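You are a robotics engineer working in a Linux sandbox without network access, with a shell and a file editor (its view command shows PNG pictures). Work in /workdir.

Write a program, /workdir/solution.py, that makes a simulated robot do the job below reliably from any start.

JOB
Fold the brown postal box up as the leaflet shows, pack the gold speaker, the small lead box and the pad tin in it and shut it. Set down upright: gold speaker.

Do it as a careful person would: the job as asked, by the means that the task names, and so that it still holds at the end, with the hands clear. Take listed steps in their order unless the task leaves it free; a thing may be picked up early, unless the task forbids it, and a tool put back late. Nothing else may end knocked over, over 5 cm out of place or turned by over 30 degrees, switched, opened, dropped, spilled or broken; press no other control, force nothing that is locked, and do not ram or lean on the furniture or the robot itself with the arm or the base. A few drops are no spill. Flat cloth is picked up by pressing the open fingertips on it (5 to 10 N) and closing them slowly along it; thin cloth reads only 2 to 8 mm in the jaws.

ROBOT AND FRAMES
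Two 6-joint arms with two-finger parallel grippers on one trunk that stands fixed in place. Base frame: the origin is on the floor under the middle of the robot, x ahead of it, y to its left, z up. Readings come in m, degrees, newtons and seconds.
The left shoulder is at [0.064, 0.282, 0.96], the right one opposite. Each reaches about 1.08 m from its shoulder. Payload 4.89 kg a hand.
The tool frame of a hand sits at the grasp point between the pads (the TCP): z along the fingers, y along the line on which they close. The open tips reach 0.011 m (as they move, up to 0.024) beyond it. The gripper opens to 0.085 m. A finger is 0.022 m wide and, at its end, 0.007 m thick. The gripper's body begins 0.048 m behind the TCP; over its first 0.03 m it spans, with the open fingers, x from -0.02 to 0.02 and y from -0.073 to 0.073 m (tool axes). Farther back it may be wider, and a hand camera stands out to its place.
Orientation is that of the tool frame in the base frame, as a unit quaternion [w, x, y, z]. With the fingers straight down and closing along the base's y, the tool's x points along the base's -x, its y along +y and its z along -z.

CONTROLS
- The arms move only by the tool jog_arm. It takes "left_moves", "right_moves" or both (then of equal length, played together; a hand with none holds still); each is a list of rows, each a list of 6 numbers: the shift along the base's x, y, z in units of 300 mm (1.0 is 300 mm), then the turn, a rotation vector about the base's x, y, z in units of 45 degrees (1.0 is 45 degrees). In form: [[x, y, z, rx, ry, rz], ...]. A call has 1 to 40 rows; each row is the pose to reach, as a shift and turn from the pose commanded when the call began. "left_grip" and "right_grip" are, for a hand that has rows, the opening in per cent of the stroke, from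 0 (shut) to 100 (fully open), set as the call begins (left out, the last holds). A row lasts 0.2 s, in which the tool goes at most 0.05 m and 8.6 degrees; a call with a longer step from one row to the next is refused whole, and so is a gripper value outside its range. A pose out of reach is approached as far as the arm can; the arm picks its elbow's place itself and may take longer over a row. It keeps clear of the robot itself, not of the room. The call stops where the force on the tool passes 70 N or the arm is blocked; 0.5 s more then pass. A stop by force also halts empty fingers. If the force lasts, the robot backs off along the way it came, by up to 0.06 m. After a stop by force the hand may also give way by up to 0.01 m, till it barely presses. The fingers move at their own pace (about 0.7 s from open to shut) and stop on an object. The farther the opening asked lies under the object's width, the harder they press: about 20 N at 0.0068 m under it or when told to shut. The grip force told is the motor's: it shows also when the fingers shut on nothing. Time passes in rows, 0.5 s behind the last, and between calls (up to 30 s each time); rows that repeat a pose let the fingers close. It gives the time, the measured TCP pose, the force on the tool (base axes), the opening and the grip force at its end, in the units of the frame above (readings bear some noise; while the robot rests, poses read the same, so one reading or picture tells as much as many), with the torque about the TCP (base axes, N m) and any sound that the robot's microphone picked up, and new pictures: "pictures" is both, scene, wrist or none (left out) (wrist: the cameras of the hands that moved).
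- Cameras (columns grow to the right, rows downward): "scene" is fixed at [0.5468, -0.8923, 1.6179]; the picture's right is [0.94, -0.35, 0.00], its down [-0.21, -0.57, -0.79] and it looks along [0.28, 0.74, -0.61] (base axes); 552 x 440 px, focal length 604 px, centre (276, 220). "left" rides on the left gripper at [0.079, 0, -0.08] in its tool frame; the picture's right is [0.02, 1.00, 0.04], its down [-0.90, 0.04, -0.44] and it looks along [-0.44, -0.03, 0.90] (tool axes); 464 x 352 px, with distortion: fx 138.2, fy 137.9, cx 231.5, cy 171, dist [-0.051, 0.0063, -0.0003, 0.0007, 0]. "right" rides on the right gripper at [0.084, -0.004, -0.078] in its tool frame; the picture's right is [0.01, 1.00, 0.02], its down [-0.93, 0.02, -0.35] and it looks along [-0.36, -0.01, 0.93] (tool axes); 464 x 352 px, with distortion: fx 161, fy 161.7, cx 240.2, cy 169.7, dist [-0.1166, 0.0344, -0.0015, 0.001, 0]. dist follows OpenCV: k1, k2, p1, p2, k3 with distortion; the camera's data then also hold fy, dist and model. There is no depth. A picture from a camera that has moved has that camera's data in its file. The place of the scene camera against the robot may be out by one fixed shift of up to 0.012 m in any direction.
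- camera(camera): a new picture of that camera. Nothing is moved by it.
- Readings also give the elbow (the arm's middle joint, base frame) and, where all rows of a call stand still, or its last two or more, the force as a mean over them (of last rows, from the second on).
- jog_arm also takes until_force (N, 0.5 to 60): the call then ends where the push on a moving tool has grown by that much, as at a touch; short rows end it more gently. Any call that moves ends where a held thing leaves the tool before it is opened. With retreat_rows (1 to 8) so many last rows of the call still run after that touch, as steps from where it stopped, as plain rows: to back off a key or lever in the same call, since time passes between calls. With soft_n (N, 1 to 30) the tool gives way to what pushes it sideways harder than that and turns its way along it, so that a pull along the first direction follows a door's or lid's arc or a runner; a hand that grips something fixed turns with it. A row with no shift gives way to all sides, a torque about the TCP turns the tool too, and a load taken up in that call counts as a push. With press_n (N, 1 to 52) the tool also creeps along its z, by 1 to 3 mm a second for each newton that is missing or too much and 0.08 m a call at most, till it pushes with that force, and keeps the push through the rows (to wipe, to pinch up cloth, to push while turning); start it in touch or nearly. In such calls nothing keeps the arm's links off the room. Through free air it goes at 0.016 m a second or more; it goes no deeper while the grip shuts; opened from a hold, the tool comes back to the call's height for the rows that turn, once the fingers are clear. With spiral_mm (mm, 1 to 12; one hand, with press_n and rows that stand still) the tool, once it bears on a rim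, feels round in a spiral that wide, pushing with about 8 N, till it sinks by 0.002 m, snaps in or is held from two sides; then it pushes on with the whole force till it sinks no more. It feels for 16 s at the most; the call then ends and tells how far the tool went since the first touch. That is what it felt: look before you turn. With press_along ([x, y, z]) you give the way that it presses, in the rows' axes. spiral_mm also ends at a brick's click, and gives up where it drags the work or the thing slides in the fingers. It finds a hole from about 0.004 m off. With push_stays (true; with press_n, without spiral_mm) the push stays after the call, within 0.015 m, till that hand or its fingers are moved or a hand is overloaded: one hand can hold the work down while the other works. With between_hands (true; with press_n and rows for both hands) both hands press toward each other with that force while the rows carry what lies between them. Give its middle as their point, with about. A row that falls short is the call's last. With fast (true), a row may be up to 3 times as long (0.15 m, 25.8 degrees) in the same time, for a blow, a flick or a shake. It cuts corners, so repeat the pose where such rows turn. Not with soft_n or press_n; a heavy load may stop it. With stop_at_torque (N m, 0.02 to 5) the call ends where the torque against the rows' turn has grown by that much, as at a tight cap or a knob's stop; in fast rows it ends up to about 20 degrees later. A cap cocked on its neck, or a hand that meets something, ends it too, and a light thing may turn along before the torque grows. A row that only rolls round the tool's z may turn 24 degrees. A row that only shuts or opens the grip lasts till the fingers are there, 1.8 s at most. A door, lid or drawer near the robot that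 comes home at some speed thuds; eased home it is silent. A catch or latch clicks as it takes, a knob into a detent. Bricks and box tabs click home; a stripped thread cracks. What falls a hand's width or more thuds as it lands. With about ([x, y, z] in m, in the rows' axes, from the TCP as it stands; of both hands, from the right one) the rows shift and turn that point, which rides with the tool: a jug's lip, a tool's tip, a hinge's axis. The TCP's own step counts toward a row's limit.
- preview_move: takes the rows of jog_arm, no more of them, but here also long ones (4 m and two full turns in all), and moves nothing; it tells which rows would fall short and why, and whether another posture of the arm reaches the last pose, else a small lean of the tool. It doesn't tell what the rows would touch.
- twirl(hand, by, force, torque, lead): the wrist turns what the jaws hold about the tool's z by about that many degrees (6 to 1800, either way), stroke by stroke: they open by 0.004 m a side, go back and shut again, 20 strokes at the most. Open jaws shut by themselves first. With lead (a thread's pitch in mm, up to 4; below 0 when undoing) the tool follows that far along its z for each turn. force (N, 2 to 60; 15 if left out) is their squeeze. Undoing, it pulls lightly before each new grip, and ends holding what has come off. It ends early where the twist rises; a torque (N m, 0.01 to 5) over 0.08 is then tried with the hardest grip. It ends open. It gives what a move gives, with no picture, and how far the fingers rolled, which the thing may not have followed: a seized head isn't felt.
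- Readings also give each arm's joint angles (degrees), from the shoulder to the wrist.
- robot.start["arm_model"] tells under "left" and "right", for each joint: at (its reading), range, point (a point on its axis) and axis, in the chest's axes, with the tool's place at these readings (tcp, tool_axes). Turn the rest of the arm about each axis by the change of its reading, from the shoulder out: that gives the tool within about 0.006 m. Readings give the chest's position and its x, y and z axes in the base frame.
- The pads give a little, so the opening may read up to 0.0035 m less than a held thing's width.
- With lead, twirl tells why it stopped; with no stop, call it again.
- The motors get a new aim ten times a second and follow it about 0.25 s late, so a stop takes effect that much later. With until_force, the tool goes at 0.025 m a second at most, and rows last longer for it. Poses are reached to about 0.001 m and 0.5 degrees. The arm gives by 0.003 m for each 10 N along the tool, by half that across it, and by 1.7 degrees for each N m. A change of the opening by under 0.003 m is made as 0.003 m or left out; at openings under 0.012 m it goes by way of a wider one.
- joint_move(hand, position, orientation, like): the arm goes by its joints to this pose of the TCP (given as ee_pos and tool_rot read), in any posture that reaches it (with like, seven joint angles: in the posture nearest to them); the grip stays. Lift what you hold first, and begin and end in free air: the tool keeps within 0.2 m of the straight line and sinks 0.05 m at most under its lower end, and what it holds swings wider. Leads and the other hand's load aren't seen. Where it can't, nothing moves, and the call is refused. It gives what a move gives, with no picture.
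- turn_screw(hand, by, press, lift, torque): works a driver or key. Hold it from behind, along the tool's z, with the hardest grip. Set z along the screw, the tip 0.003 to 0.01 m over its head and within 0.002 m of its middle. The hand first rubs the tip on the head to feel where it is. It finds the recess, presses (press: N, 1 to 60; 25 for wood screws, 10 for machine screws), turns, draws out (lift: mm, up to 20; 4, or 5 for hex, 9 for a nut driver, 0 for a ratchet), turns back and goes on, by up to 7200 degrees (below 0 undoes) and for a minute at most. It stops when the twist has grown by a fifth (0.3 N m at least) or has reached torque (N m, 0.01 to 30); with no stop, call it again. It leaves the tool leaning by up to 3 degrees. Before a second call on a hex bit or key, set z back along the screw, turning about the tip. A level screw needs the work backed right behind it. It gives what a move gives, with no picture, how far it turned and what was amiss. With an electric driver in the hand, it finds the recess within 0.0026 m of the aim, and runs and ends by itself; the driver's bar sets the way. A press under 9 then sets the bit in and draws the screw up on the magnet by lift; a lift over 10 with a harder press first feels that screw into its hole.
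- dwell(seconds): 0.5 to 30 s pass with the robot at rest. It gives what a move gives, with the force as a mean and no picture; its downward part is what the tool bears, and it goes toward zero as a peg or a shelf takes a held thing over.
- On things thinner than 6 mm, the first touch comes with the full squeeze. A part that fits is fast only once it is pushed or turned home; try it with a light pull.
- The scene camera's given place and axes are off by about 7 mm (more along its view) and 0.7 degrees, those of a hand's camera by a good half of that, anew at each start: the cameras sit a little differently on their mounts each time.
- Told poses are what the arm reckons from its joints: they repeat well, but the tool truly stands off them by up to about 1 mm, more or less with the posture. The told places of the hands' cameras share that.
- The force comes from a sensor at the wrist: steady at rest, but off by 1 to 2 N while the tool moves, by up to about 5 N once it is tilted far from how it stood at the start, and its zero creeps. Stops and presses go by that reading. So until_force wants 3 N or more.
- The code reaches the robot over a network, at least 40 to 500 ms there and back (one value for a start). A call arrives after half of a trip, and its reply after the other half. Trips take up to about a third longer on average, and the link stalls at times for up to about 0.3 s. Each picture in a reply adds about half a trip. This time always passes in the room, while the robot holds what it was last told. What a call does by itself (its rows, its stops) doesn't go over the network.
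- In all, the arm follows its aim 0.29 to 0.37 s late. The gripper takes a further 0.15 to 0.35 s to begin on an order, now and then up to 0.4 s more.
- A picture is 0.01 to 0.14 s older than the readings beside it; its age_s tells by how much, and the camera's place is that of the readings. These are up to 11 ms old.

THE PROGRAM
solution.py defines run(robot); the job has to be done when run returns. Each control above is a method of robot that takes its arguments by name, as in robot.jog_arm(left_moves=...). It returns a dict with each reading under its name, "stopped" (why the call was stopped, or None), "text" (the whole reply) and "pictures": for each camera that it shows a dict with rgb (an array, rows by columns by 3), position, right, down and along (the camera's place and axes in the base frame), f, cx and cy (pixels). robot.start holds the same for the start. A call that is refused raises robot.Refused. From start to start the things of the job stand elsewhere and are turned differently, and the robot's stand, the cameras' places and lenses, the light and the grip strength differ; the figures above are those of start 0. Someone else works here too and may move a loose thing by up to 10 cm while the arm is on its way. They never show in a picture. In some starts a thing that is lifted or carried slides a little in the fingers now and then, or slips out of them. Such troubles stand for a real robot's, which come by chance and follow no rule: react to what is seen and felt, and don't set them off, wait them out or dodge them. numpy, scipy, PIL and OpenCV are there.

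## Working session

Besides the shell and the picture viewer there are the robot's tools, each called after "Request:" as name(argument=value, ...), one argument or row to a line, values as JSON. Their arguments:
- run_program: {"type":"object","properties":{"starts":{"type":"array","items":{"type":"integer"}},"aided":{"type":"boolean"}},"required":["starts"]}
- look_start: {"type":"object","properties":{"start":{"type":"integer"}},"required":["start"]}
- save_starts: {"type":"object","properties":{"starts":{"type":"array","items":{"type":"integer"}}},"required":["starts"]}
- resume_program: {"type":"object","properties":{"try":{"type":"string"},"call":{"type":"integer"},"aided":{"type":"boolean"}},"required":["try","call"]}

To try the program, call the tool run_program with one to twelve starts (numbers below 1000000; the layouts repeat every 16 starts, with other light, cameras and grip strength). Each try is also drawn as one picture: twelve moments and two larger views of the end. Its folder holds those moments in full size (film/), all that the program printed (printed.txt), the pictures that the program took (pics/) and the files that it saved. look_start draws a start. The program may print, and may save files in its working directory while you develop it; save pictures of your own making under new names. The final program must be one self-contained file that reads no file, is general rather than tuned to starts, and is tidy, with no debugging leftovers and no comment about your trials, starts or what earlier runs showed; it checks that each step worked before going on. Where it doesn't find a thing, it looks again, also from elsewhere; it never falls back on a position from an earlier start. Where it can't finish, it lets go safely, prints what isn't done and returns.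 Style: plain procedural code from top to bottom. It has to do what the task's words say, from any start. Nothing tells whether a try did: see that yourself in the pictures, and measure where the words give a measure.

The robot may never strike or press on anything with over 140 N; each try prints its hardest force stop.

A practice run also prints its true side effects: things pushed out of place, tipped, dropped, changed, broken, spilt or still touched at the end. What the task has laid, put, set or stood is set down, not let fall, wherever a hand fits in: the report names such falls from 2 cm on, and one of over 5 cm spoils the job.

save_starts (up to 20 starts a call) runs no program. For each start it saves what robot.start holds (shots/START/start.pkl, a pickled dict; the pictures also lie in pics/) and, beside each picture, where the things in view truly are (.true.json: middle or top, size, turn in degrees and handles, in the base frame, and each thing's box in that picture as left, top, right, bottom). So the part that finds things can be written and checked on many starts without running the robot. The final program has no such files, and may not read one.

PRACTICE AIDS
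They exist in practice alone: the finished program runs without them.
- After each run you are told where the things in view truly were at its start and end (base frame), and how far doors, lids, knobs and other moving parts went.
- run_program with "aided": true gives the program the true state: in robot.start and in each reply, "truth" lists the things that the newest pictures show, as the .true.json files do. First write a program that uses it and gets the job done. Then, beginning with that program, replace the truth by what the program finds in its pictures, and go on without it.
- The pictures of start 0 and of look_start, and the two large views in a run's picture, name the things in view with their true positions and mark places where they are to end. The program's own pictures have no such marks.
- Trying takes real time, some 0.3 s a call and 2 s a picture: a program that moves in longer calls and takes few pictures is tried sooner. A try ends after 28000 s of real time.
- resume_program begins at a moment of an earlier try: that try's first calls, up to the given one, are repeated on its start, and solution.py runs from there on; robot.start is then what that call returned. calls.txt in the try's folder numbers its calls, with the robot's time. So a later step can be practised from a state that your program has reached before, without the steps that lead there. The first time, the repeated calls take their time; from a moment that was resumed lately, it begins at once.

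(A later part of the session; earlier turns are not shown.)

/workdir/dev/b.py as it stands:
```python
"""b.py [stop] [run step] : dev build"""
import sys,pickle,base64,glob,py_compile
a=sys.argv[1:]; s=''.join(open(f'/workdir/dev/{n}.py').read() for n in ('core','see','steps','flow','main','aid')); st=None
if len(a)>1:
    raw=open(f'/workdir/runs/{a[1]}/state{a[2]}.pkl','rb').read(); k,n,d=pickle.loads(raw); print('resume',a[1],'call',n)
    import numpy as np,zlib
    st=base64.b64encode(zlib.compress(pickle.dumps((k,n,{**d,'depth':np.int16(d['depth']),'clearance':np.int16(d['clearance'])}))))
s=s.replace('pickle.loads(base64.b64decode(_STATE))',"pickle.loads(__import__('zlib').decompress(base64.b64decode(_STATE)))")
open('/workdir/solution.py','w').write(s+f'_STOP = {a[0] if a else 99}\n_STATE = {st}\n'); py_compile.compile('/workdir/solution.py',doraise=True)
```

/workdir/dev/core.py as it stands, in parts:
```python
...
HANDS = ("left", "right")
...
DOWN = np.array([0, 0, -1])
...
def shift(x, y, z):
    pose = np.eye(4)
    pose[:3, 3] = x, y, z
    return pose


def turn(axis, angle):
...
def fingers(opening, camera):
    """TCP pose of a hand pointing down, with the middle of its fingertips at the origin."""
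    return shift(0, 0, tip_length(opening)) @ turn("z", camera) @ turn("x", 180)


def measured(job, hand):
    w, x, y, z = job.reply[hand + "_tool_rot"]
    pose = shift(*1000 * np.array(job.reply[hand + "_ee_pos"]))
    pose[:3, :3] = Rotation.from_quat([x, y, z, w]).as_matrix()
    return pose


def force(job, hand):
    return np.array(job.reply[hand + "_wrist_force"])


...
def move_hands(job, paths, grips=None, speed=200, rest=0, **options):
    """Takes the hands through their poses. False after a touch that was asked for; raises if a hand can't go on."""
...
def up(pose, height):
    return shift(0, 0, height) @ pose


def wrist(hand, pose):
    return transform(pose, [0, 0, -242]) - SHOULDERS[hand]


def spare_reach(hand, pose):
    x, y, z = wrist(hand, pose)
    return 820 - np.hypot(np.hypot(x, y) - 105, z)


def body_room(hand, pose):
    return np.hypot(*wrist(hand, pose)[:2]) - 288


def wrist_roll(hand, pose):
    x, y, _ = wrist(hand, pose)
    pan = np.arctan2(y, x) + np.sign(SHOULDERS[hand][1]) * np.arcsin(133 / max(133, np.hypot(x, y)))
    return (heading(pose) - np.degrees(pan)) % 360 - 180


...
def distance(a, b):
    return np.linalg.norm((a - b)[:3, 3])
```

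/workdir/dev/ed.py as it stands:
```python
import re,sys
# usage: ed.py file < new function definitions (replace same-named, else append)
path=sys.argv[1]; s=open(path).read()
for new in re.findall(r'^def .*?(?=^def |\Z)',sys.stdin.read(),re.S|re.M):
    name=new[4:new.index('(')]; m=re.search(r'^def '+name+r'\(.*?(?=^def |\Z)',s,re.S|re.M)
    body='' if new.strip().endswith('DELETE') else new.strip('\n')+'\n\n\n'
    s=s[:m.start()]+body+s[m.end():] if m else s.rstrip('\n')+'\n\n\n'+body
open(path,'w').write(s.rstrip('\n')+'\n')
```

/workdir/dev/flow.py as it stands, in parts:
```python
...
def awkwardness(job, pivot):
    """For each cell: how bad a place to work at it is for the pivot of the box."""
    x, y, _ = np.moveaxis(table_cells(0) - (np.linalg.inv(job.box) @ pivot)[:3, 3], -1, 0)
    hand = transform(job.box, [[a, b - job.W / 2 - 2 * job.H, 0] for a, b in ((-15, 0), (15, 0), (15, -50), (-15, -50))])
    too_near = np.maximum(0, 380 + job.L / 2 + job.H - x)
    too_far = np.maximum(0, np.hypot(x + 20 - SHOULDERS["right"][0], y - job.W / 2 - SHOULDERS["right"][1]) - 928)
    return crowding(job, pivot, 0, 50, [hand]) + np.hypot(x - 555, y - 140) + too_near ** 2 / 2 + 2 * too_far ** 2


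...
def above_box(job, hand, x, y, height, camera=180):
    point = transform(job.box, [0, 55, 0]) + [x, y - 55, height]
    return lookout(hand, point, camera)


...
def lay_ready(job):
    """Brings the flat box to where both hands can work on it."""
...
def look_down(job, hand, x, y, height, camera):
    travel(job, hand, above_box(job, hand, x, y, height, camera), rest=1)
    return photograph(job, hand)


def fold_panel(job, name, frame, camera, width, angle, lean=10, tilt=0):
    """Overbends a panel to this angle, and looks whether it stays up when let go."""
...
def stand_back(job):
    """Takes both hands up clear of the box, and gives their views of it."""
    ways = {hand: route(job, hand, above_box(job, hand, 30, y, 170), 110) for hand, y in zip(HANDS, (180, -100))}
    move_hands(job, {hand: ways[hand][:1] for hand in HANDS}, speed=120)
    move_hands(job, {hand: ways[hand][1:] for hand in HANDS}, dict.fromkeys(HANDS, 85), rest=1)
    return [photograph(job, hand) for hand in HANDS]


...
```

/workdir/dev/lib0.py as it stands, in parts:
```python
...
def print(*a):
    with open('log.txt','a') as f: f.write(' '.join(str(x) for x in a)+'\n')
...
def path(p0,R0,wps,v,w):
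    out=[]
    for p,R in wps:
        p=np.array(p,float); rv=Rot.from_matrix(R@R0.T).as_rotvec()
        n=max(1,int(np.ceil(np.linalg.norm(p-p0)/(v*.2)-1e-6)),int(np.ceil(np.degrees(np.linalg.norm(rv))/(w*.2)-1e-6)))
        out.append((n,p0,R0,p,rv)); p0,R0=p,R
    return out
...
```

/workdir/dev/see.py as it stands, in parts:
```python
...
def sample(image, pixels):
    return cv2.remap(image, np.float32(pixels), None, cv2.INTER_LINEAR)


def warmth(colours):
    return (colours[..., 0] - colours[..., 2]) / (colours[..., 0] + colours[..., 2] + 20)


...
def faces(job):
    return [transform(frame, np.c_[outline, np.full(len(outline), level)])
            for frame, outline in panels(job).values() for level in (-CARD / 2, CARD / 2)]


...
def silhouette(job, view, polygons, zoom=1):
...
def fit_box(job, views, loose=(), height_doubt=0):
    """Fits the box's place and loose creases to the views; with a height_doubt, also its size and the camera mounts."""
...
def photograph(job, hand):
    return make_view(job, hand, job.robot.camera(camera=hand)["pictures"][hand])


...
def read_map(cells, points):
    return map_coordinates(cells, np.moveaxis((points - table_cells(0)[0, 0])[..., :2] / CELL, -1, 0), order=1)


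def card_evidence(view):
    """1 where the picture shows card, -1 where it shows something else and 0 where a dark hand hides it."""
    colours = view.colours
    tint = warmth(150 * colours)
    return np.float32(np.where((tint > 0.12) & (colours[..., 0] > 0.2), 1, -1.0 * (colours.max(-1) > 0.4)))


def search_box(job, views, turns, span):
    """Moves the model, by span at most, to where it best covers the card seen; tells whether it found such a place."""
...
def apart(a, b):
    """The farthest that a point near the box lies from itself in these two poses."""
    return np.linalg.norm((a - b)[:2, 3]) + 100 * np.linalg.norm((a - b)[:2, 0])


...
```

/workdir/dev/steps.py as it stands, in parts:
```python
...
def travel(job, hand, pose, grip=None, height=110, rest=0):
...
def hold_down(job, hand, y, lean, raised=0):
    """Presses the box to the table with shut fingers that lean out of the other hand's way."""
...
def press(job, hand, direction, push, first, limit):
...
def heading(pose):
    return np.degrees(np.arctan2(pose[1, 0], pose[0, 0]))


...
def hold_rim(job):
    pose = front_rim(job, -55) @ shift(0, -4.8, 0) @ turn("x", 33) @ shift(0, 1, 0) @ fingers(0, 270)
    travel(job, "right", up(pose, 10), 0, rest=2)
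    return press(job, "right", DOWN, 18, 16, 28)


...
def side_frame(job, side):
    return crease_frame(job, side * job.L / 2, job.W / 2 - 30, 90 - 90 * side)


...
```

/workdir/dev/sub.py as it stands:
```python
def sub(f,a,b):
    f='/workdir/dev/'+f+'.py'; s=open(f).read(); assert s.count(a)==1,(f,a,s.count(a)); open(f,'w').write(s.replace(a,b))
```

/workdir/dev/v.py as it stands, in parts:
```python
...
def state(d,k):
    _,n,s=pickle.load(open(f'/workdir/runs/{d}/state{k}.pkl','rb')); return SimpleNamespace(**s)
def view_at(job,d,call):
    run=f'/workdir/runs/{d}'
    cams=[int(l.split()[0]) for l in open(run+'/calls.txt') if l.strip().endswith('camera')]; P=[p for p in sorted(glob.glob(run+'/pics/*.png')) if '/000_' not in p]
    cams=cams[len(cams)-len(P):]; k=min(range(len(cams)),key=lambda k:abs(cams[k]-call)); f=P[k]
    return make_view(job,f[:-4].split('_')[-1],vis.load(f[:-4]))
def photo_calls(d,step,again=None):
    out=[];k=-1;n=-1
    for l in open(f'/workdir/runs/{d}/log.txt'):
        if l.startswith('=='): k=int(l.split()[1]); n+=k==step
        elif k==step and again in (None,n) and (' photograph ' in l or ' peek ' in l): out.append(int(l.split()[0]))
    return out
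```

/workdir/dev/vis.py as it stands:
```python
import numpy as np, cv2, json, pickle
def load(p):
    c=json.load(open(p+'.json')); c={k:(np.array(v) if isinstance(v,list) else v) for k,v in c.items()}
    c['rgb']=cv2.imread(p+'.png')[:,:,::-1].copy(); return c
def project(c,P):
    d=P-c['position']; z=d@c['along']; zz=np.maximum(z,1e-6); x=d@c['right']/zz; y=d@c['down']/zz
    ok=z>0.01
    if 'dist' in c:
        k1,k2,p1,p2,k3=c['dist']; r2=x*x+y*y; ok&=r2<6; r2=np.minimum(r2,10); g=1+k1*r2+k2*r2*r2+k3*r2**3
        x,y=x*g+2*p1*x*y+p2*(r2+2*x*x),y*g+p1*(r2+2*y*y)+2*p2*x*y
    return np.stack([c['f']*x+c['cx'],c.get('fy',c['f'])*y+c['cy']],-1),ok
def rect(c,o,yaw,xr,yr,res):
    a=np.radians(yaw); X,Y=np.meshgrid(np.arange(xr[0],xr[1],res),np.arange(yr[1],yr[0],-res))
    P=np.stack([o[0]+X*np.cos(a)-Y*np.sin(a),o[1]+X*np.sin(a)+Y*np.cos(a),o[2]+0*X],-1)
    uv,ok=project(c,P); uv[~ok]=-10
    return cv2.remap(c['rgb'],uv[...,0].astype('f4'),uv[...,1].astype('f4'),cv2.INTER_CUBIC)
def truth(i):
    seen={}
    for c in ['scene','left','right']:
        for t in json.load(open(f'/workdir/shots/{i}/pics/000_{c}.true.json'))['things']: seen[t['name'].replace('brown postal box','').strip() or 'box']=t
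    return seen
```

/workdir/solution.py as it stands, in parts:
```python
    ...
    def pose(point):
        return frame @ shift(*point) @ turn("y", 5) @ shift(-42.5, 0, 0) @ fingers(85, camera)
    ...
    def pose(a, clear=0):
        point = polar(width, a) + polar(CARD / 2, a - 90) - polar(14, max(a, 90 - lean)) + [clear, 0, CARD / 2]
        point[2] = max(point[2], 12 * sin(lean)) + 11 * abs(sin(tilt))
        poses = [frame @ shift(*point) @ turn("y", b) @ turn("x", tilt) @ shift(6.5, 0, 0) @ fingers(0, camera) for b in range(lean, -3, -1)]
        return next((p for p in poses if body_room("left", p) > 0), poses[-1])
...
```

View /workdir/tmp/a.png

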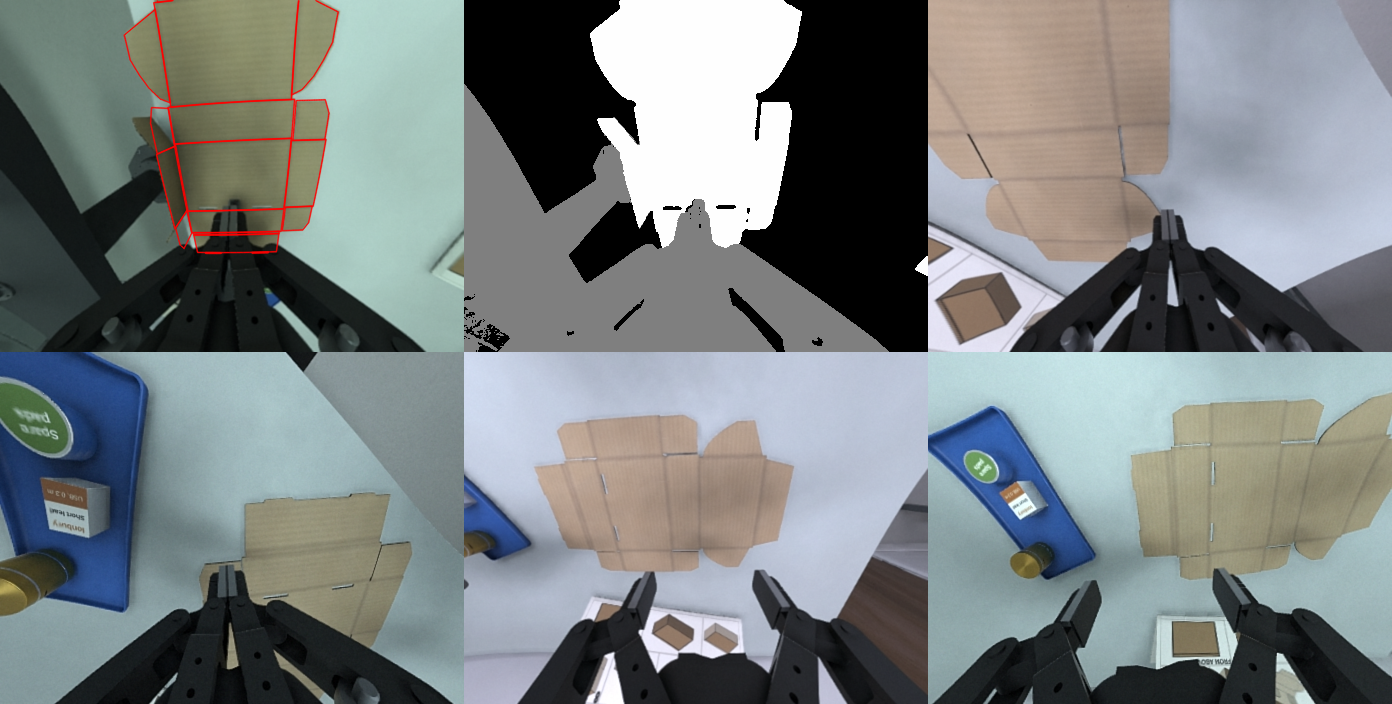

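```bash
cd /workdir && cat > tmp/c.py <<'E'
import sys; sys.path.insert(0,'dev')
import v
from v import *
d='041_start44'; job=state(d,1); c=photo_calls(d,1)
def fake(job,paths,*a,**k):
    for h,P in paths.items():
        P=list(P)
        if len(P)>3:
            for p in P[::4]+P[-1:]: print(h,p[:3,3].round(),'z',p[:3,2],'head %.0f roll %.0f spare %.0f body %.0f'%(heading(p),wrist_roll(h,p),spare_reach(h,p),body_room(h,p)),'depth',read_map(job.depth,p[None,:3,3]).round())
    return True
v.move_hands=fake; it=iter(c); v.photograph=lambda job,h:view_at(job,d,next(it))
v.lay_ready(job); print(job.box[:3,3])
E
python3 tmp/c.py; python3 dev/p.py 3 1 41_44:f2 f3 f4; cat dev/arm.py | head -50
```

```text
left [563. 356. 755.] z [ 0.  0. -1.] head 174 roll -14 spare 416 body 219 depth [302.]
left [585. 374. 755.] z [ 0.  0. -1.] head 174 roll -16 spare 396 body 239 depth [325.]
left [590. 394. 755.] z [ 0.  0. -1.] head 174 roll -18 spare 393 body 243 depth [330.]
left [559. 433. 755.] z [-0.  0. -1.] head -172 roll -9 spare 424 body 211 depth [300.]
left [522. 460. 755.] z [-0.  0. -1.] head -152 roll 6 spare 460 body 176 depth [264.]
left [490. 474. 755.] z [-0.  0. -1.] head -138 roll 17 spare 489 body 146 depth [233.]
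right [278. 161. 755.] z [ 0.  0. -1.] head 174 roll -63 spare 303 body 333 depth [12.]
right [300. 179. 755.] z [ 0.  0. -1.] head 174 roll -62 spare 278 body 358 depth [35.]
right [305. 199. 755.] z [ 0.  0. -1.] head 174 roll -63 spare 258 body 378 depth [40.]
right [331. 173. 755.] z [-0.  0. -1.] head -172 roll -45 spare 271 body 365 depth [66.]
right [392. 140. 755.] z [-0.  0. -1.] head -152 roll -20 spare 273 body 363 depth [126.]
right [445. 131. 755.] z [-0.  0. -1.] head -138 roll -2 spare 252 body 384 depth [178.]
left [495. 472. 755.] z [-0.  0. -1.] head -139 roll 16 spare 485 body 150 depth [237.]
left [498. 494. 755.] z [-0.  0. -1.] head -139 roll 14 spare 479 body 156 depth [241.]
left [451. 483. 755.] z [-0.  0. -1.] head -119 roll 32 spare 527 body 108 depth [193.]
left [417. 462. 755.] z [-0.  0. -1.] head -100 roll 52 spare 563 body 71 depth [159.]
left [402. 458. 755.] z [-0. -0. -1.] head -90 roll 61 spare 578 body 56 depth [144.]
left [412. 468. 755.] z [-0. -0. -1.] head -90 roll 60 spare 567 body 67 depth [154.]
right [443. 131. 755.] z [-0.  0. -1.] head -139 roll -3 spare 253 body 383 depth [176.]
right [446. 153. 755.] z [-0.  0. -1.] head -139 roll -4 spare 233 body 402 depth [180.]
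right [517. 144. 755.] z [-0.  0. -1.] head -119 roll 20 spare 198 body 438 depth [250.]
right [593. 165. 755.] z [-0.  0. -1.] head -100 roll 42 spare 133 body 503 depth [327.]
right [626. 195. 755.] z [-0. -0. -1.] head -90 roll 52 spare 89 body 547 depth [361.]
right [636. 205. 755.] z [-0. -0. -1.] head -90 roll 52 spare 74 body 562 depth [371.]
[526.19 331.8  730.51]
"""IK along the replica's track: reach, joint limits, arm-arm clearance."""
import numpy as np, pickle, cv2
AM=pickle.load(open('/workdir/shots/13/start.pkl','rb'))['arm_model']; J=[0,1,3,4,5,6]; CH=np.array([0,0,.96])
def fk(h,q):
    m=AM[h]; R=np.eye(3); t=np.zeros(3); P=[];A=[]
    for k,j in enumerate(J):
        p=np.array(m['point'][j]); a=np.array(m['axis'][j]); P.append(R@p+t); A.append(R@a)
        r=cv2.Rodrigues(a*np.radians(q[k]-m['at'][j]))[0]; t=t+R@(p-r@p); R=R@r
    return R@m['tcp']+t+CH,R@np.array(m['tool_axes']).T,np.array(P)+CH,np.array(A)
def ik(h,q,p,R):
    q=np.array(q,float); lim=np.array(AM[h]['range'])[J]
    for it in range(30):
        p0,R0,P,A=fk(h,q); e=np.r_[p-p0,cv2.Rodrigues(R@R0.T)[0][:,0]*.3]
        if np.abs(e).max()<1e-4: break
        Jm=np.vstack([np.cross(A,p0-P).T,A.T*.3]); dq=np.degrees(Jm.T@np.linalg.solve(Jm@Jm.T+1e-5*np.eye(6),e))
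        q=np.clip(q+dq*min(1,15/np.abs(dq).max()),lim[:,0],lim[:,1])
    return q,np.linalg.norm(e)
def balls(h,q):
    p,R,P,A=fk(h,q); out=[]
    def cap(n,a,b,r):
        for u in np.linspace(0,1,int(np.linalg.norm(b-a)/.015)+2): out.append((n,a+(b-a)*u,r))
    T=lambda *v: p+R@np.array(v)/1000
    off=A[1]*((P[1]-P[2])@A[1])
    cap('upper',P[1],P[2]+off,.06); cap('fore',P[2],P[3],.045); cap('w1',P[3]-(P[4]-P[3])*.2,P[4],.045); W=T(0,0,-242)
    cap('w2',P[4]-(W-P[4])*.3,W,.045); cap('w3',T(0,0,-270),T(0,0,-110),.042)
    cap('cam',T(80,0,-95),T(95,0,-95),.026); cap('knuckle',T(0,-48,-66),T(0,48,-66),.022); cap('finger',T(0,0,12),T(0,0,-20),.013); cap('foll',T(0,-22,-32),T(0,22,-32),.019)
    return [o[0] for o in out],np.array([o[1] for o in out]),np.array([o[2] for o in out])
def report(s,marks):
    """marks: list of (time,name): a line for each span ending there"""
    q={h:np.array(AM[h]['at'])[J] for h in AM}; T=[f[0] for f in s.frames]; k=0
    for t1,name in marks:
        best=(9,'',0); st={h:dict(err=0,el=999,elx=0,j6=0,j5=999,xmax=0,xmin=9,z=9) for h in AM}
        while k<len(T) and T[k]<=t1:
            B={}
            for h in AM:
                p,R,o=s.frames[k][4][h]; q[h],e=ik(h,q[h],p,R); d=st[h]; B[h]=b=balls(h,q[h]); n=np.array(b[0])
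                low=(b[1][:,2]-b[2]<s.z+.27)&(n!='upper')
                d.update(err=max(d['err'],e),el=min(d['el'],q[h][2]),elx=max(d['elx'],q[h][2]),j6=max(d['j6'],abs(q[h][5])),j5=min(d['j5'],q[h][4],180-q[h][4]),z=min(d['z'],(b[1][:,2]-b[2])[(n!='finger')&(n!='foll')].min()-s.z))
                if low.any(): d.update(xmax=max(d['xmax'],(b[1][low,0]+b[2][low]).max()),xmin=min(d['xmin'],(b[1][low,0]-b[2][low]).min()))
            a,b=B['left'],B['right']; D=np.linalg.norm(a[1][:,None]-b[1],axis=2)-a[2][:,None]-b[2]; i,j=np.unravel_index(D.argmin(),D.shape)
            if D[i,j]<best[0]: best=(D[i,j],a[0][i]+'~'+b[0][j],T[k])
            k+=1
        print(f'{name:12s} gap {best[0]*1000:.0f} {best[1]}@{best[2]:.1f}',*[f"| {h[0]} {'ERR%.0f '%(d['err']*1000) if d['err']>.001 else ''}el{d['el']:.0f}-{d['elx']:.0f} j6:{d['j6']:.0f} j5:{d['j5']:.0f} x{d['xmin']:.2f}-{d['xmax']:.2f} z{d['z']*1000:.0f}" for h,d in st.items()])
```

View /workdir/tmp/a.png

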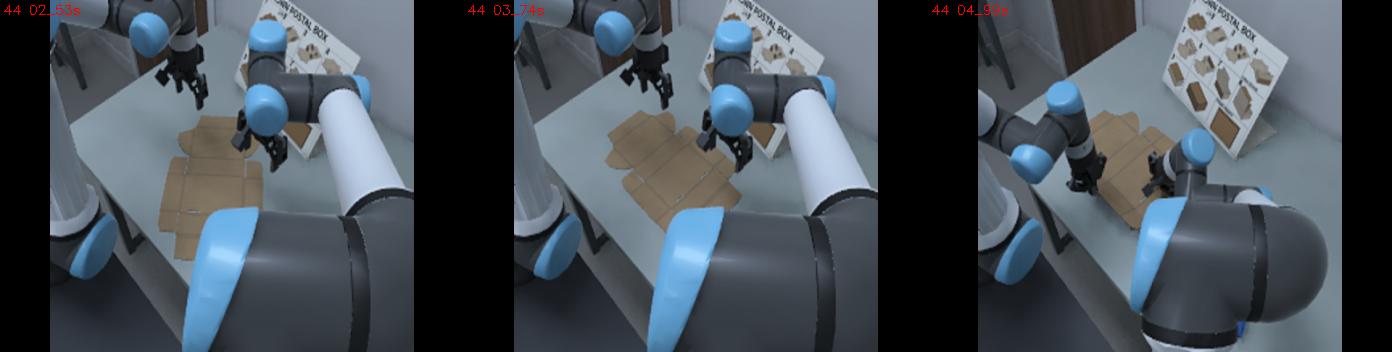

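```bash
cd /workdir && cat dev/core.py > solution.py && cat >> solution.py <<'E'


def transform(pose, points):
    return np.asarray(points) @ pose[:3, :3].T + pose[:3, 3]
def run(robot):
    job = SimpleNamespace(robot=robot, reply=robot.start, sounds="", picked_at=None)
    job.aim = {h: measured(job, h) for h in HANDS}
    p0 = dict(job.aim); print(p0['left'][:3, 3])
    for dz in 0, 0, -0.3, 0.3, -0.8, 0.8, -1.5:
        for rep in range(2):
            way = [(0, 0), (-12, -12), (10, 10), (-8, 5), (8, -10), (-5, -5), (0, 0)]
            try:
                move_hands(job, {h: [shift(x, y, dz) @ p0[h] for x, y in way * 2] for h in HANDS}, speed=50, rest=2)
            except RuntimeError as e:
                print('STOP', str(e)[:90], (job.aim['left'] - p0['left'])[:3, 3].round(1))
        print(dz, force(job, 'left'), force(job, 'right'), [(measured(job, h) - p0[h])[2, 3].round(1) for h in HANDS])
E
```

```text
(no output)
```

Request:
resume_program(
  try="041_start44",
  call=35,
  aided=true,
)

```text
start 44: the program ran to its end; ended at 148 s after 14 calls; force stops 5, the hardest at 99 N; side effects: none; picture: runs/042_start44/film.png
truly, at the start (base frame, m): brown postal box middle [0.417, 0.247, 0.732], turned -96.0 degrees; gold speaker middle [0.583, -0.041, 0.76], turned -23.0 degrees; brown postal box inside top [0.419, 0.247, 0.733], turned -96.0 degrees; small lead box middle [0.484, -0.028, 0.75], turned -69.0 degrees; pad tin middle [0.433, -0.064, 0.747], turned -59.0 degrees; order tray middle [0.499, -0.04, 0.737], turned -71.0 degrees; brown postal box left back ear middle [0.518, 0.359, 0.732], turned to 0.0 degrees (shut 90.0, open 0.0); brown postal box back wall middle [0.509, 0.237, 0.732], turned to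 -0.0 degrees (shut 90.0, open 0.0); brown postal box left lid wing middle [0.61, 0.337, 0.732], turned to 0.0 degrees (shut 90.0, open 0.0); brown postal box left side middle [0.43, 0.369, 0.732], turned to -0.0 degrees (shut 90.0, open 0.0); brown postal box lid middle [0.595, 0.228, 0.732], turned to -0.0 degrees (shut 90.0, open 0.0); brown postal box right back ear middle [0.492, 0.116, 0.732], turned to 0.0 degrees (shut 90.0, open 0.0); brown postal box right lid wing middle [0.586, 0.118, 0.732], turned to 0.0 degrees (shut 90.0, open 0.0); brown postal box left front ear middle [0.343, 0.378, 0.732], turned to -0.0 degrees (shut 90.0, open 0.0); brown postal box lid flap middle [0.677, 0.219, 0.732], turned to -0.0 degrees (shut 90.0, open 0.0); brown postal box front wall middle [0.326, 0.257, 0.732], turned to -0.0 degrees (shut 90.0, open 0.0)
truly, at the end (base frame, m): brown postal box middle [0.525, 0.327, 0.732], turned 1.0 degrees; gold speaker middle [0.583, -0.041, 0.76], turned -23.0 degrees; brown postal box inside top [0.525, 0.328, 0.734], turned 1.0 degrees; small lead box middle [0.484, -0.028, 0.75], turned -69.0 degrees; pad tin middle [0.433, -0.064, 0.747], turned -59.0 degrees; brown postal box left back ear middle [0.401, 0.413, 0.732], turned to 0.0 degrees (shut 90.0, open 0.0); brown postal box left lid wing middle [0.411, 0.506, 0.732], turned to -0.0 degrees (shut 90.0, open 0.0); brown postal box right front ear middle [0.649, 0.241, 0.732], turned to 0.1 degrees (shut 90.0, open 0.0); brown postal box wall top middle [0.527, 0.202, 0.732], turned to 0.0 degrees (shut 90.0, open 0.0); brown postal box inner wall middle [0.528, 0.169, 0.732], turned to 0.0 degrees (shut 90.0, open 0.0); brown postal box front wall middle [0.527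, 0.234, 0.732], turned to -0.0 degrees (shut 90.0, open 0.0); brown postal box back wall middle [0.523, 0.419, 0.732], turned to 0.0 degrees (shut 90.0, open 0.0); brown postal box left side middle [0.402, 0.324, 0.732], turned to -0.0 degrees (shut 90.0, open 0.0); brown postal box lid middle [0.521, 0.505, 0.732], turned to 0.0 degrees (shut 90.0, open 0.0); brown postal box right side middle [0.647, 0.329, 0.732], turned to 0.0 degrees (shut 90.0, open 0.0); brown postal box lid flap middle [0.52, 0.588, 0.732], turned to 0.0 degrees (shut 90.0, open 0.0)
truly, parts that move: brown postal box left back ear turns from 90 (shut) to 0 (open) degrees: 0 at the start, 0 to 0 on the way, 0 at the end; brown postal box back wall turns from 90 (shut) to 0 (open) degrees: -0 at the start, -0 to -0 on the way, 0 at the end; brown postal box left lid wing turns from 90 (shut) to 0 (open) degrees: 0 at the start, 0 to 0 on the way, -0 at the end; brown postal box left side turns from 90 (shut) to 0 (open) degrees: -0 at the start, -0 to -0 on the way, -0 at the end; brown postal box lid turns from 90 (shut) to 0 (open) degrees: -0 at the start, -0 to -0 on the way, 0 at the end; brown postal box right back ear turns from 90 (shut) to 0 (open) degrees: 0 at the start, 0 to 0 on the way, 0 at the end; brown postal box right lid wing turns from 90 (shut) to 0 (open) degrees: 0 at the start, 0 to 0 on the way, 0 at the end; brown postal box left front ear turns from 90 (shut) to 0 (open) degrees: -0 at the start, -0 to -0 on the way, 0 at the end
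[406.8 462.7 754.7]
0 [-0.3 -0.3  0. ] [-0.8  0.1  0.2] [np.float64(0.2), np.float64(-0.3)]
0 [-0.5 -0.1  0.1] [-0.3 -0.4 -0.1] [np.float64(0.0), np.float64(-0.3)]
-0.3 [-1.  -0.7  2. ] [-0.2 -0.1  0. ] [np.float64(-0.1), np.float64(-0.5)]
0.3 [-0.4  0.   0.2] [ 0.1  0.  -0.3] [np.float64(0.4), np.float64(0.0)]
STOP stopped in row 17 (left hand): the force on the tool passed its limit at 70 N (the reading [-1.7 -1.4  0.1]
STOP stopped in row 6 (left hand): the force on the tool passed its limit at 70 N (the readings [-7.1 -7.3  0.2]
-0.8 [0.1 0.1 1.4] [-0.4  0.5 -0.3] [np.float64(0.2), np.float64(-0.3)]
0.8 [-0.5 -0.1  0. ] [-0.2  0.  -0.1] [np.float64(0.5), np.float64(0.7)]
STOP stopped in row 6 (left hand): the force on the tool passed its limit at 84 N (the readings [-6.4 -6.8  0.6]
STOP stopped in row 6 (left hand): the force on the tool passed its limit at 99 N (the readings [-6.4 -6.5  0.1]
-1.5 [-2.  -1.9 12.9] [0.3 0.6 0.3] [np.float64(0.1), np.float64(-0.5)]
```

```bash
cd /workdir; cat runs/03[5-9]*/log.txt runs/040*/log.txt | grep -o "out of reach.*" | sed -E 's/[0-9.]+/N/g' | sort | uniq -c; cat runs/03[5-9]*/log.txt runs/040*/log.txt | grep -o "out of reach.*body.*" | head -3
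cat > tmp/c.py <<'E'
import sys; sys.path.insert(0,'dev')
from v import *
for s in 35,46,44,34,42,45:
    d=f'041_start{s}'; job=state(d,6); c=photo_calls(d,6,0); V=[view_at(job,d,k) for k in c[-2:]]; b0=job.box
    out=[]
    for f in dict(back=34,tipped=34),dict(back=28,tipped=28),dict(back=25,tipped=0,lid=10):
        job.box=b0; job.folds=dict(state(d,6).folds); job.folds.update(f)
        cov=sum(np.sum(silhouette(job,v,faces(job))*card_evidence(v)) for v in V)/sum((card_evidence(v)>0).sum() for v in V)
        search_box(job,V,range(-45,46,3),150); out.append('cov %.2f S %.2f d%.0f'%(cov,job.score,apart(b0,job.box)))
    print(s,out)
E
python3 tmp/c.py
```

```text
      8 out of reach, approached as far as the arm can: row N (row N: joint N at its end (N is at the shoulder); short by N m and N degrees)
      8 out of reach, approached as far as the arm can: row N (row N: joint N at its end (N is at the shoulder); short by N m and N degrees) stops so far: N, the hardest at N N
      4 out of reach, approached as far as the arm can: row N (row N: the arm would meet the other arm; short by N m and N degrees)
      1 out of reach, approached as far as the arm can: row N (row N: the arm would meet the other arm; short by N m and N degrees) right hand out of reach, approached as far as the arm can: row N (row N: the arm would meet the other arm; short by N m and N degrees)
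      5 out of reach, approached as far as the arm can: row N (row N: the arm would meet the other arm; short by N m and N degrees) right hand out of reach, approached as far as the arm can: row N (row N: the arm would meet the other arm; short by N m and N degrees) stops so far: N
      2 out of reach, approached as far as the arm can: row N (row N: the arm would meet the other arm; short by N m and N degrees) stops so far: N
      1 out of reach, approached as far as the arm can: row N (row N: the arm would meet the other arm; short by N m and N degrees) stops so far: N stopped in row N (left hand): the arm was blocked (arm near the other arm); the commanded pose is now the measured one
     31 out of reach, approached as far as the arm can: row N (row N: the arm would meet the robot's body; short by N m and N degrees)
out of reach, approached as far as the arm can: row 2 (row 2: the arm would meet the robot's body; short by 0.02 m and 2.0 degrees)
out of reach, approached as far as the arm can: row 1 (row 1: the arm would meet the robot's body; short by 0.014 m and 0.0 degrees)
out of reach, approached as far as the arm can: row 2 (row 2: the arm would meet the robot's body; short by 0.019 m and 1.0 degrees)
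35 ['cov 0.51 S 0.75 d164', 'cov 0.54 S 0.76 d150', 'cov 0.81 S 0.80 d4']
46 ['cov 0.79 S 0.94 d4', 'cov 0.80 S 0.97 d5', 'cov 0.59 S 0.52 d57']
44 ['cov 0.51 S 0.76 d175', 'cov 0.54 S 0.75 d161', 'cov 0.79 S 0.76 d5']
34 ['cov 0.51 S 0.75 d184', 'cov 0.53 S 0.74 d100', 'cov 0.81 S 0.87 d7']
42 ['cov 0.57 S 0.65 d160', 'cov 0.61 S 0.66 d145', 'cov 0.84 S 0.70 d5']
45 ['cov 0.85 S 0.92 d3', 'cov 0.85 S 0.90 d3', 'cov 0.49 S 0.44 d103']
```

```bash
cd /workdir && python3 dev/ed.py see <<'E'
def coverage(job, views):
    """By how many pixels the modelled box covers more card than other things."""
    return sum(np.sum(silhouette(job, view, faces(job)) * (view.card - 0.2)) for view in views)


def read_fold(job, view, name, expected):
    """The angle of a crease at which the modelled box best covers the card in the view."""
    scores = {}
    for angle in range(0, 130, 5):
        job.folds[name] = angle
        scores[angle] = coverage(job, [view]) - 2 * abs(angle - expected)
    job.folds[name] = max(scores, key=scores.get)
    return job.folds[name]


def locate(job, views):
    """Fits the box anew, where it was or where else it covers the card seen better, and tells how far it has moved."""
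    before, found = job.box, []
    postures = [dict(job.folds, tipped=angle) for angle in (0, job.folds["back"])] if "tipped" in job.folds else [job.folds]
    for folds in postures:
        for elsewhere in False, True:
            job.box, job.folds = before, dict(folds)
            if not elsewhere or search_box(job, views, range(-45, 46, 3), 150) and apart(before, job.box) > 10:
                fit_box(job, views, list(folds))
                found.append((coverage(job, views) - 100 * elsewhere, job.box, job.folds))
    score, job.box, job.folds = max(found, key=lambda entry: entry[0])
    return apart(before, job.box) if score > 2000 else np.inf


def in_place(): DELETE


def card_evidence(): DELETE


def make_view(job, hand, picture):
    """The picture with its camera's data, its colours against the table's, and where it shows card (1) or not (-1)."""
    pose = shift(*1000 * np.array(picture["position"]))
    pose[:3, :3] = Rotation.from_matrix(np.transpose([picture["right"], picture["down"], picture["along"]])).as_matrix()
    image = np.float32(picture["rgb"])
    part = image[:2 * len(image) // 3].reshape(-1, 3)
    light = part[:, 1] + part[:, 2]
    colours = image / job.white.setdefault(hand, np.median(part[light >= np.percentile(light, 55)], axis=0))
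    card = np.where((warmth(150 * colours) > 0.12) & (colours[..., 0] > 0.2), 1, -1 * (colours.max(-1) > 0.4))
    return SimpleNamespace(hand=hand, pose=pose, image=image, colours=colours, card=np.float32(card),
                           focal=np.array([picture["f"], picture.get("fy", picture["f"])]),
                           centre=np.array([picture["cx"], picture["cy"]]) - 0.5, dist=picture.get("dist", [0] * 5))
E
python3 dev/ed.py core <<'E'
def leaning(): DELETE


def reachable(hand, pose):
    """The pose, leaned about the fingertips as little as the arm needs to get there."""
    x, y, _ = wrist(hand, pose)
    tips = shift(*transform(pose, [0, 0, 20])) @ turn("z", np.degrees(np.arctan2(y, x)))
    for lean in sorted(range(-20, 21), key=abs):
        leaned = tips @ turn("y", lean) @ np.linalg.inv(tips) @ pose
        if spare_reach(hand, leaned) > 3 and body_room(hand, leaned) > 0:
            return leaned
    return pose
E
python3 dev/ed.py flow <<'E'
def sliding_tip(job, hand, point, motions):
    """Pose of the shut fingers on the table at a point, as upright as the arm can hold them through the motions."""
    upright = min((shift(*point) @ turn("z", heading(job.box) + camera) for camera in (90, 270)),
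                  key=lambda pose: max(abs(wrist_roll(hand, moved)) for moved in motions @ pose @ fingers(0, 0)))
    for lean, axis in product(sorted(range(-30, 31, 5), key=abs), "xy"):
        tip = upright @ turn(axis, lean) @ fingers(0, 0)
        if all(spare_reach(hand, moved) > 12 and body_room(hand, moved) > 20 for moved in motions @ tip):
            break
    return up(tip, np.abs(tip[2, :2]) @ [11, 5.3])
E
python3 - <<'E'
import sys; sys.path.insert(0,'dev')
from sub import sub
sub('core','import re\n','import re\nfrom itertools import product\n')
sub('core','''        starts = [rows[hand][-1] for hand in paths]
''','''        starts, goals = [rows[hand][-1] for hand in paths], [reachable(hand, goal) for hand, goal in zip(paths, goals)]
''')
sub('core','''        elif reply["stopped"] or row and any(distance(job.aim[hand], rows[hand][done - 1]) > 12 for hand in rows):''','''        elif reply["stopped"] or any(float(gap) > 0.012 for gap in re.findall(r"short by ([\\d.]+) m", reply["text"])):''')
sub('see','sample(card_evidence(view), ','sample(view.card, ')
sub('see','    count, labels, stats, _ =','    _, labels, stats, _ =')
sub('flow','''        move_hands(job, {hand: [outward[hand] @ tips[hand]] for hand in HANDS}, speed=60, rest=1)
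''','''        move_hands(job, {hand: [up(outward[hand] @ tips[hand], 4)] for hand in HANDS}, speed=80, rest=2)
        for hand in HANDS:
            hovering = measured(job, hand)
            gap = (hovering - measured(job, hand))[2, 3] if press(job, hand, DOWN, 4, 6, 8) else 4
            tips[hand] = up(tips[hand], 4.9 - gap)
        move_hands(job, {hand: [outward[hand] @ tips[hand]] for hand in HANDS}, rest=1)
''')
sub('flow','''and in_place(job, [photograph(job, "left")])):
        return False
    for side in -1, 1:
        if not fold_panel(job, ("side", side), side_frame(job, side), 90 * side, job.H, 166):
            return False
        job.folds["ear", side, 1] = job.folds["ear", side, -1] = -35
''','''and locate(job, [photograph(job, "left")]) < 12):
        return False
    for side in -1, 1:
        job.folds["ear", side, 1] = job.folds["ear", side, -1] = -30
        if not fold_panel(job, ("side", side), side_frame(job, side), 90 * side, job.H, 166):
            return False
''')
sub('flow','''        if end < 0 and not in_place(job, [look_down(job, "left", 0, 60, 160, 180)]):''','''        if end < 0 and locate(job, [look_down(job, "left", 0, 60, 160, 180)]) > 12:''')
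sub('flow','''look_down(job, "right", 0, -110, 150, 0)], list(job.folds))''','''look_down(job, "right", 0, -110, 150, 0)])''')
sub('flow','''look_down(job, "left", 0, 400, 140, 270), "back", 30) > 12''','''look_down(job, "left", 30, 350, 170, 180), "back", 30) > 12''')
sub('flow','''    travel(job, "left", above_box(job, "left", 0, 400, 140, 270))
''','''    travel(job, "left", above_box(job, "left", 30, 350, 170))
''')
sub('flow','''    job.folds.update(back=34, tipped=34)
    if not (hold_down(job, "right", job.W / 2 + job.H + 20, 25, raised=60) and in_place(job, [photograph(job, "left")])):
''','''    job.folds.update(back=30, tipped=30, lid=0)
    if not (hold_down(job, "right", job.W / 2 + job.H + 20, 25, raised=60) and locate(job, [photograph(job, "left")]) < 12):
''')
sub('flow','''        views = [photograph(job, hand) for hand in HANDS]
        if in_place(job, views):
            break
        locate(job, views, ["back"])
''','''        if locate(job, [photograph(job, hand) for hand in HANDS]) < 5:
            break
''')
sub('flow','''hold_rim(job) and in_place(job, [look_down(job, "left", 0, 290, 260, 180)])''','''hold_rim(job) and locate(job, [look_down(job, "left", 0, 290, 260, 180), photograph(job, "right")]) < 8''')
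sub('flow','''    job.folds.update(back=32, lid=5, tipped=0)
    loose = ["back", "lid", "flap"] + [(name, side) for name in ("wing", "side") for side in (-1, 1)]
    return locate(job, [photograph(job, "left"), view], loose) < 15
''','''    if locate(job, [photograph(job, "left"), view]) > 15 or job.folds["tipped"] > 12:
        return False
    del job.folds["tipped"]
    return True
''')
sub('flow','locate(job, stand_back(job), list(job.folds))','locate(job, stand_back(job))')
sub('flow','''        read_fold(job, look_down(job, "left", 0, (np.linalg.inv(job.box) @ frame)[1, 3] - 10, 160, 90), name, expected)
''','''        x, y, _ = (np.linalg.inv(job.box) @ frame)[:3, 3]
        read_fold(job, look_down(job, "left", x / 2, y - 10, 160, 90), name, expected)
''')
E
python3 dev/b.py && python3 dev/lint.py
cat > tmp/c.py <<'E'
import sys; sys.path.insert(0,'dev')
from v import *
for s in 37,45,47,44,32,40,41,33,34,46,42,35:
    d=f'041_start{s}'; job=state(d,2); c=photo_calls(d,2); out=[]
    for side,k in (-1,c[1]),(1,c[-1]):
        job.folds["ear", side, 1] = job.folds["ear", side, -1] = -30
        if side<0:
            j=state(d,2); j.folds={("side",-1):84,**{("ear",a,b):-30 for a in (1,-1) for b in (1,-1)}}; out.append('flat:%d'%read_fold(j,view_at(j,d,k),("side",1),81))
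        out.append(read_fold(job,view_at(job,d,k),("side",side),81))
    for step,pick in (1,slice(0,2)),(2,slice(0,1)),(3,slice(0,1)),(4,slice(0,1)),(6,slice(-2,None)):
        if s==32 and step==6: continue
        c=photo_calls(d,step,0)[pick]; res=[]
        for off in np.eye(4),shift(18,-15,0)@turn('z',4),shift(-60,50,0)@turn('z',-15):
            job=state(d,step); V=[view_at(job,d,k) for k in c]
            if step==6: job.folds.update(back=30,tipped=30,lid=0)
            if step==3: job.folds.update({("ear",a,1):81 for a in (1,-1)})
            job.box=job.box@off; t=time.process_time(); r=locate(job,V); t=time.process_time()-t
            if not res: ref=job.box; res.append('d%.0f c%.0fk %.1fs'%(r,coverage(job,V)/1000,t)+(' tip%.0f'%job.folds['tipped'] if step==6 else ''))
            else: res.append('%.0f'%apart(ref,job.box))
        out.append(f'| {step}: '+' '.join(res))
    print(s,*out)
E
OMP_NUM_THREADS=1 python3 tmp/c.py
```

```text
undefined move_hands reachable
unused: ['in_place', 'run', '_wrap', '_item']
shadows tip_length ['opening']
shadows fingers ['opening']
shadows top_patterns ['distance']
unused local _item {'view'}Traceback (most recent call last):
  File "/workdir/dev/ed.py", line 3, in <module>
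    path=sys.argv[1]; s=open(path).read()
                        ~~~~^^^^^^
FileNotFoundError: [Errno 2] No such file or directory: 'see'
Traceback (most recent call last):
  File "/workdir/dev/ed.py", line 3, in <module>
    path=sys.argv[1]; s=open(path).read()
                        ~~~~^^^^^^
FileNotFoundError: [Errno 2] No such file or directory: 'core'
Traceback (most recent call last):
  File "/workdir/dev/ed.py", line 3, in <module>
    path=sys.argv[1]; s=open(path).read()
                        ~~~~^^^^^^
FileNotFoundError: [Errno 2] No such file or directory: 'flow'
Traceback (most recent call last):
  File "/workdir/tmp/c.py", line 17, in <module>
    job.box=job.box@off; t=time.process_time(); r=locate(job,V); t=time.process_time()-t
                                                  ~~~~~~^^^^^^^
  File "<string>", line 463, in locate
  File "<string>", line 339, in search_box
AttributeError: 'types.SimpleNamespace' object has no attribute 'card'
```

```bash
cd /workdir && sed -i "s|path=sys.argv\[1\];|path=sys.argv[1]; path=path if '.' in path else f'/workdir/dev/{path}.py';|" dev/ed.py && python3 dev/ed.py see <<'E'
def coverage(job, views):
    """By how many pixels the modelled box covers more card than other things."""
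    return sum(np.sum(silhouette(job, view, faces(job)) * (view.card - 0.2)) for view in views)


def read_fold(job, view, name, expected):
    """The angle of a crease at which the modelled box best covers the card in the view."""
    scores = {}
    for angle in range(0, 130, 5):
        job.folds[name] = angle
        scores[angle] = coverage(job, [view]) - 2 * abs(angle - expected)
    job.folds[name] = max(scores, key=scores.get)
    return job.folds[name]


def locate(job, views):
    """Fits the box anew, where it was or where else it covers the card seen better, and tells how far it has moved."""
    before, found = job.box, []
    postures = [dict(job.folds, tipped=angle) for angle in (0, job.folds["back"])] if "tipped" in job.folds else [job.folds]
    for folds, elsewhere in product(postures, (False, True)):
        job.box, job.folds = before, dict(folds)
        if not elsewhere or search_box(job, views, range(-45, 46, 3), 150) and apart(before, job.box) > 10:
            fit_box(job, views, list(folds))
            found.append((coverage(job, views) - 100 * elsewhere, job.box, job.folds))
    score, job.box, job.folds = max(found, key=lambda entry: entry[0])
    return apart(before, job.box) if score > 2000 else np.inf


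def in_place(): DELETE


def card_evidence(): DELETE


def make_view(job, hand, picture):
    """The picture with its camera's data, its colours against the table's, and where it shows card (1) or not (-1)."""
    pose = shift(*1000 * np.array(picture["position"]))
    pose[:3, :3] = Rotation.from_matrix(np.transpose([picture["right"], picture["down"], picture["along"]])).as_matrix()
    image = np.float32(picture["rgb"])
    part = image[:2 * len(image) // 3].reshape(-1, 3)
    light = part[:, 1] + part[:, 2]
    colours = image / job.white.setdefault(hand, np.median(part[light >= np.percentile(light, 55)], axis=0))
    card = np.where((warmth(150 * colours) > 0.12) & (colours[..., 0] > 0.2), 1, -1 * (colours.max(-1) > 0.4))
    return SimpleNamespace(hand=hand, pose=pose, image=image, colours=colours, card=np.float32(card),
                           focal=np.array([picture["f"], picture.get("fy", picture["f"])]),
                           centre=np.array([picture["cx"], picture["cy"]]) - 0.5, dist=picture.get("dist", [0] * 5))
E
python3 dev/ed.py core <<'E'
def leaning(): DELETE


def reachable(hand, pose):
    """The pose, leaned about the fingertips as little as the arm needs to get there."""
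    x, y, _ = wrist(hand, pose)
    tips = shift(*transform(pose, [0, 0, 20])) @ turn("z", np.degrees(np.arctan2(y, x)))
    for lean in sorted(range(-20, 21), key=abs):
        leaned = tips @ turn("y", lean) @ np.linalg.inv(tips) @ pose
        if spare_reach(hand, leaned) > 3 and body_room(hand, leaned) > 0:
            return leaned
    return pose
E
python3 dev/ed.py flow <<'E'
def sliding_tip(job, hand, point, motions):
    """Pose of the shut fingers on the table at a point, as upright as the arm can hold them through the motions."""
    upright = min((shift(*point) @ turn("z", heading(job.box) + camera) for camera in (90, 270)),
                  key=lambda pose: max(abs(wrist_roll(hand, moved)) for moved in motions @ pose @ fingers(0, 0)))
    for lean, axis in product(sorted(range(-30, 31, 5), key=abs), "xy"):
        tip = upright @ turn(axis, lean) @ fingers(0, 0)
        if all(spare_reach(hand, moved) > 12 and body_room(hand, moved) > 20 for moved in motions @ tip):
            break
    return up(tip, np.abs(tip[2, :2]) @ [11, 5.3])
E
sed -i 's/SHOULDERS\["right"\]\[1\]) - 928)/SHOULDERS["right"][1]) - 915)/' dev/flow.py
python3 dev/b.py && python3 dev/lint.py; OMP_NUM_THREADS=1 python3 tmp/c.py
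```

```text
unused: ['run', '_wrap', '_item']
shadows tip_length ['opening']
shadows fingers ['opening']
shadows top_patterns ['distance']
unused local _item {'view'}
37 flat:0 90 90 | 1: d1 c53k 0.6s 0 0 | 2: d0 c28k 0.3s 0 0 | 3: d2 c23k 0.4s 0 0 | 4: d8 c22k 0.4s 0 0 | 6: d1 c46k 1.5s tip29 0 0
45 flat:0 90 90 | 1: d1 c53k 0.6s 0 0 | 2: d1 c38k 0.3s 0 0 | 3: d2 c32k 0.3s 0 0 | 4: d7 c20k 0.5s 0 0 | 6: d1 c57k 1.4s tip31 1 1
47 flat:5 90 85 | 1: d1 c68k 0.5s 0 0 | 2: d2 c53k 0.3s 0 0 | 3: d1 c50k 0.3s 0 0 | 4: d5 c24k 0.4s 0 0 | 6: d0 c68k 1.4s tip32 0 0
44 flat:70 90 85 | 1: d1 c53k 0.6s 0 0 | 2: d1 c20k 0.3s 0 0 | 3: d1 c18k 0.3s 0 0 | 4: d4 c21k 0.4s 0 0 | 6: d1 c46k 1.5s tip0 0 0
32 flat:0 85 85 | 1: d0 c61k 0.5s 0 0 | 2: d0 c23k 0.3s 0 0 | 3: d3 c21k 0.4s 0 0 | 4: d5 c26k 0.4s 0 0
40 flat:0 85 90 | 1: d1 c52k 0.5s 0 0 | 2: d1 c30k 0.3s 0 0 | 3: d4 c26k 0.4s 0 0 | 4: d7 c26k 0.4s 0 0 | 6: d1 c52k 1.5s tip33 0 0
41 flat:70 90 90 | 1: d1 c50k 0.5s 0 0 | 2: d1 c21k 0.3s 0 0 | 3: d2 c20k 0.4s 0 0 | 4: d7 c25k 0.5s 0 0 | 6: d2 c42k 1.5s tip34 0 0
33 flat:0 90 90 | 1: d1 c55k 0.6s 0 0 | 2: d1 c26k 0.4s 0 0 | 3: d2 c20k 0.4s 0 0 | 4: d5 c25k 0.4s 0 0 | 6: d2 c46k 1.5s tip33 0 0
34 flat:0 90 85 | 1: d1 c50k 0.6s 0 0 | 2: d0 c33k 0.3s 0 0 | 3: d3 c25k 0.4s 0 0 | 4: d5 c22k 0.4s 0 0 | 6: d2 c56k 1.5s tip-0 0 0
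46 flat:0 90 85 | 1: d1 c53k 0.6s 0 0 | 2: d0 c32k 0.3s 0 0 | 3: d2 c24k 0.4s 0 0 | 4: d5 c15k 0.4s 0 0 | 6: d2 c46k 1.6s tip29 0 0
42 flat:65 85 90 | 1: d1 c57k 0.6s 0 0 | 2: d0 c26k 0.4s 0 0 | 3: d9 c25k 0.4s 0 0 | 4: d7 c32k 0.4s 0 0 | 6: d3 c55k 1.6s tip2 1 1
35 flat:70 90 90 | 1: d1 c51k 0.6s 0 0 | 2: d0 c24k 0.4s 0 1 | 3: d3 c19k 0.4s 0 0 | 4: d4 c17k 0.4s 0 0 | 6: d1 c47k 1.5s tip-0 0 0
```

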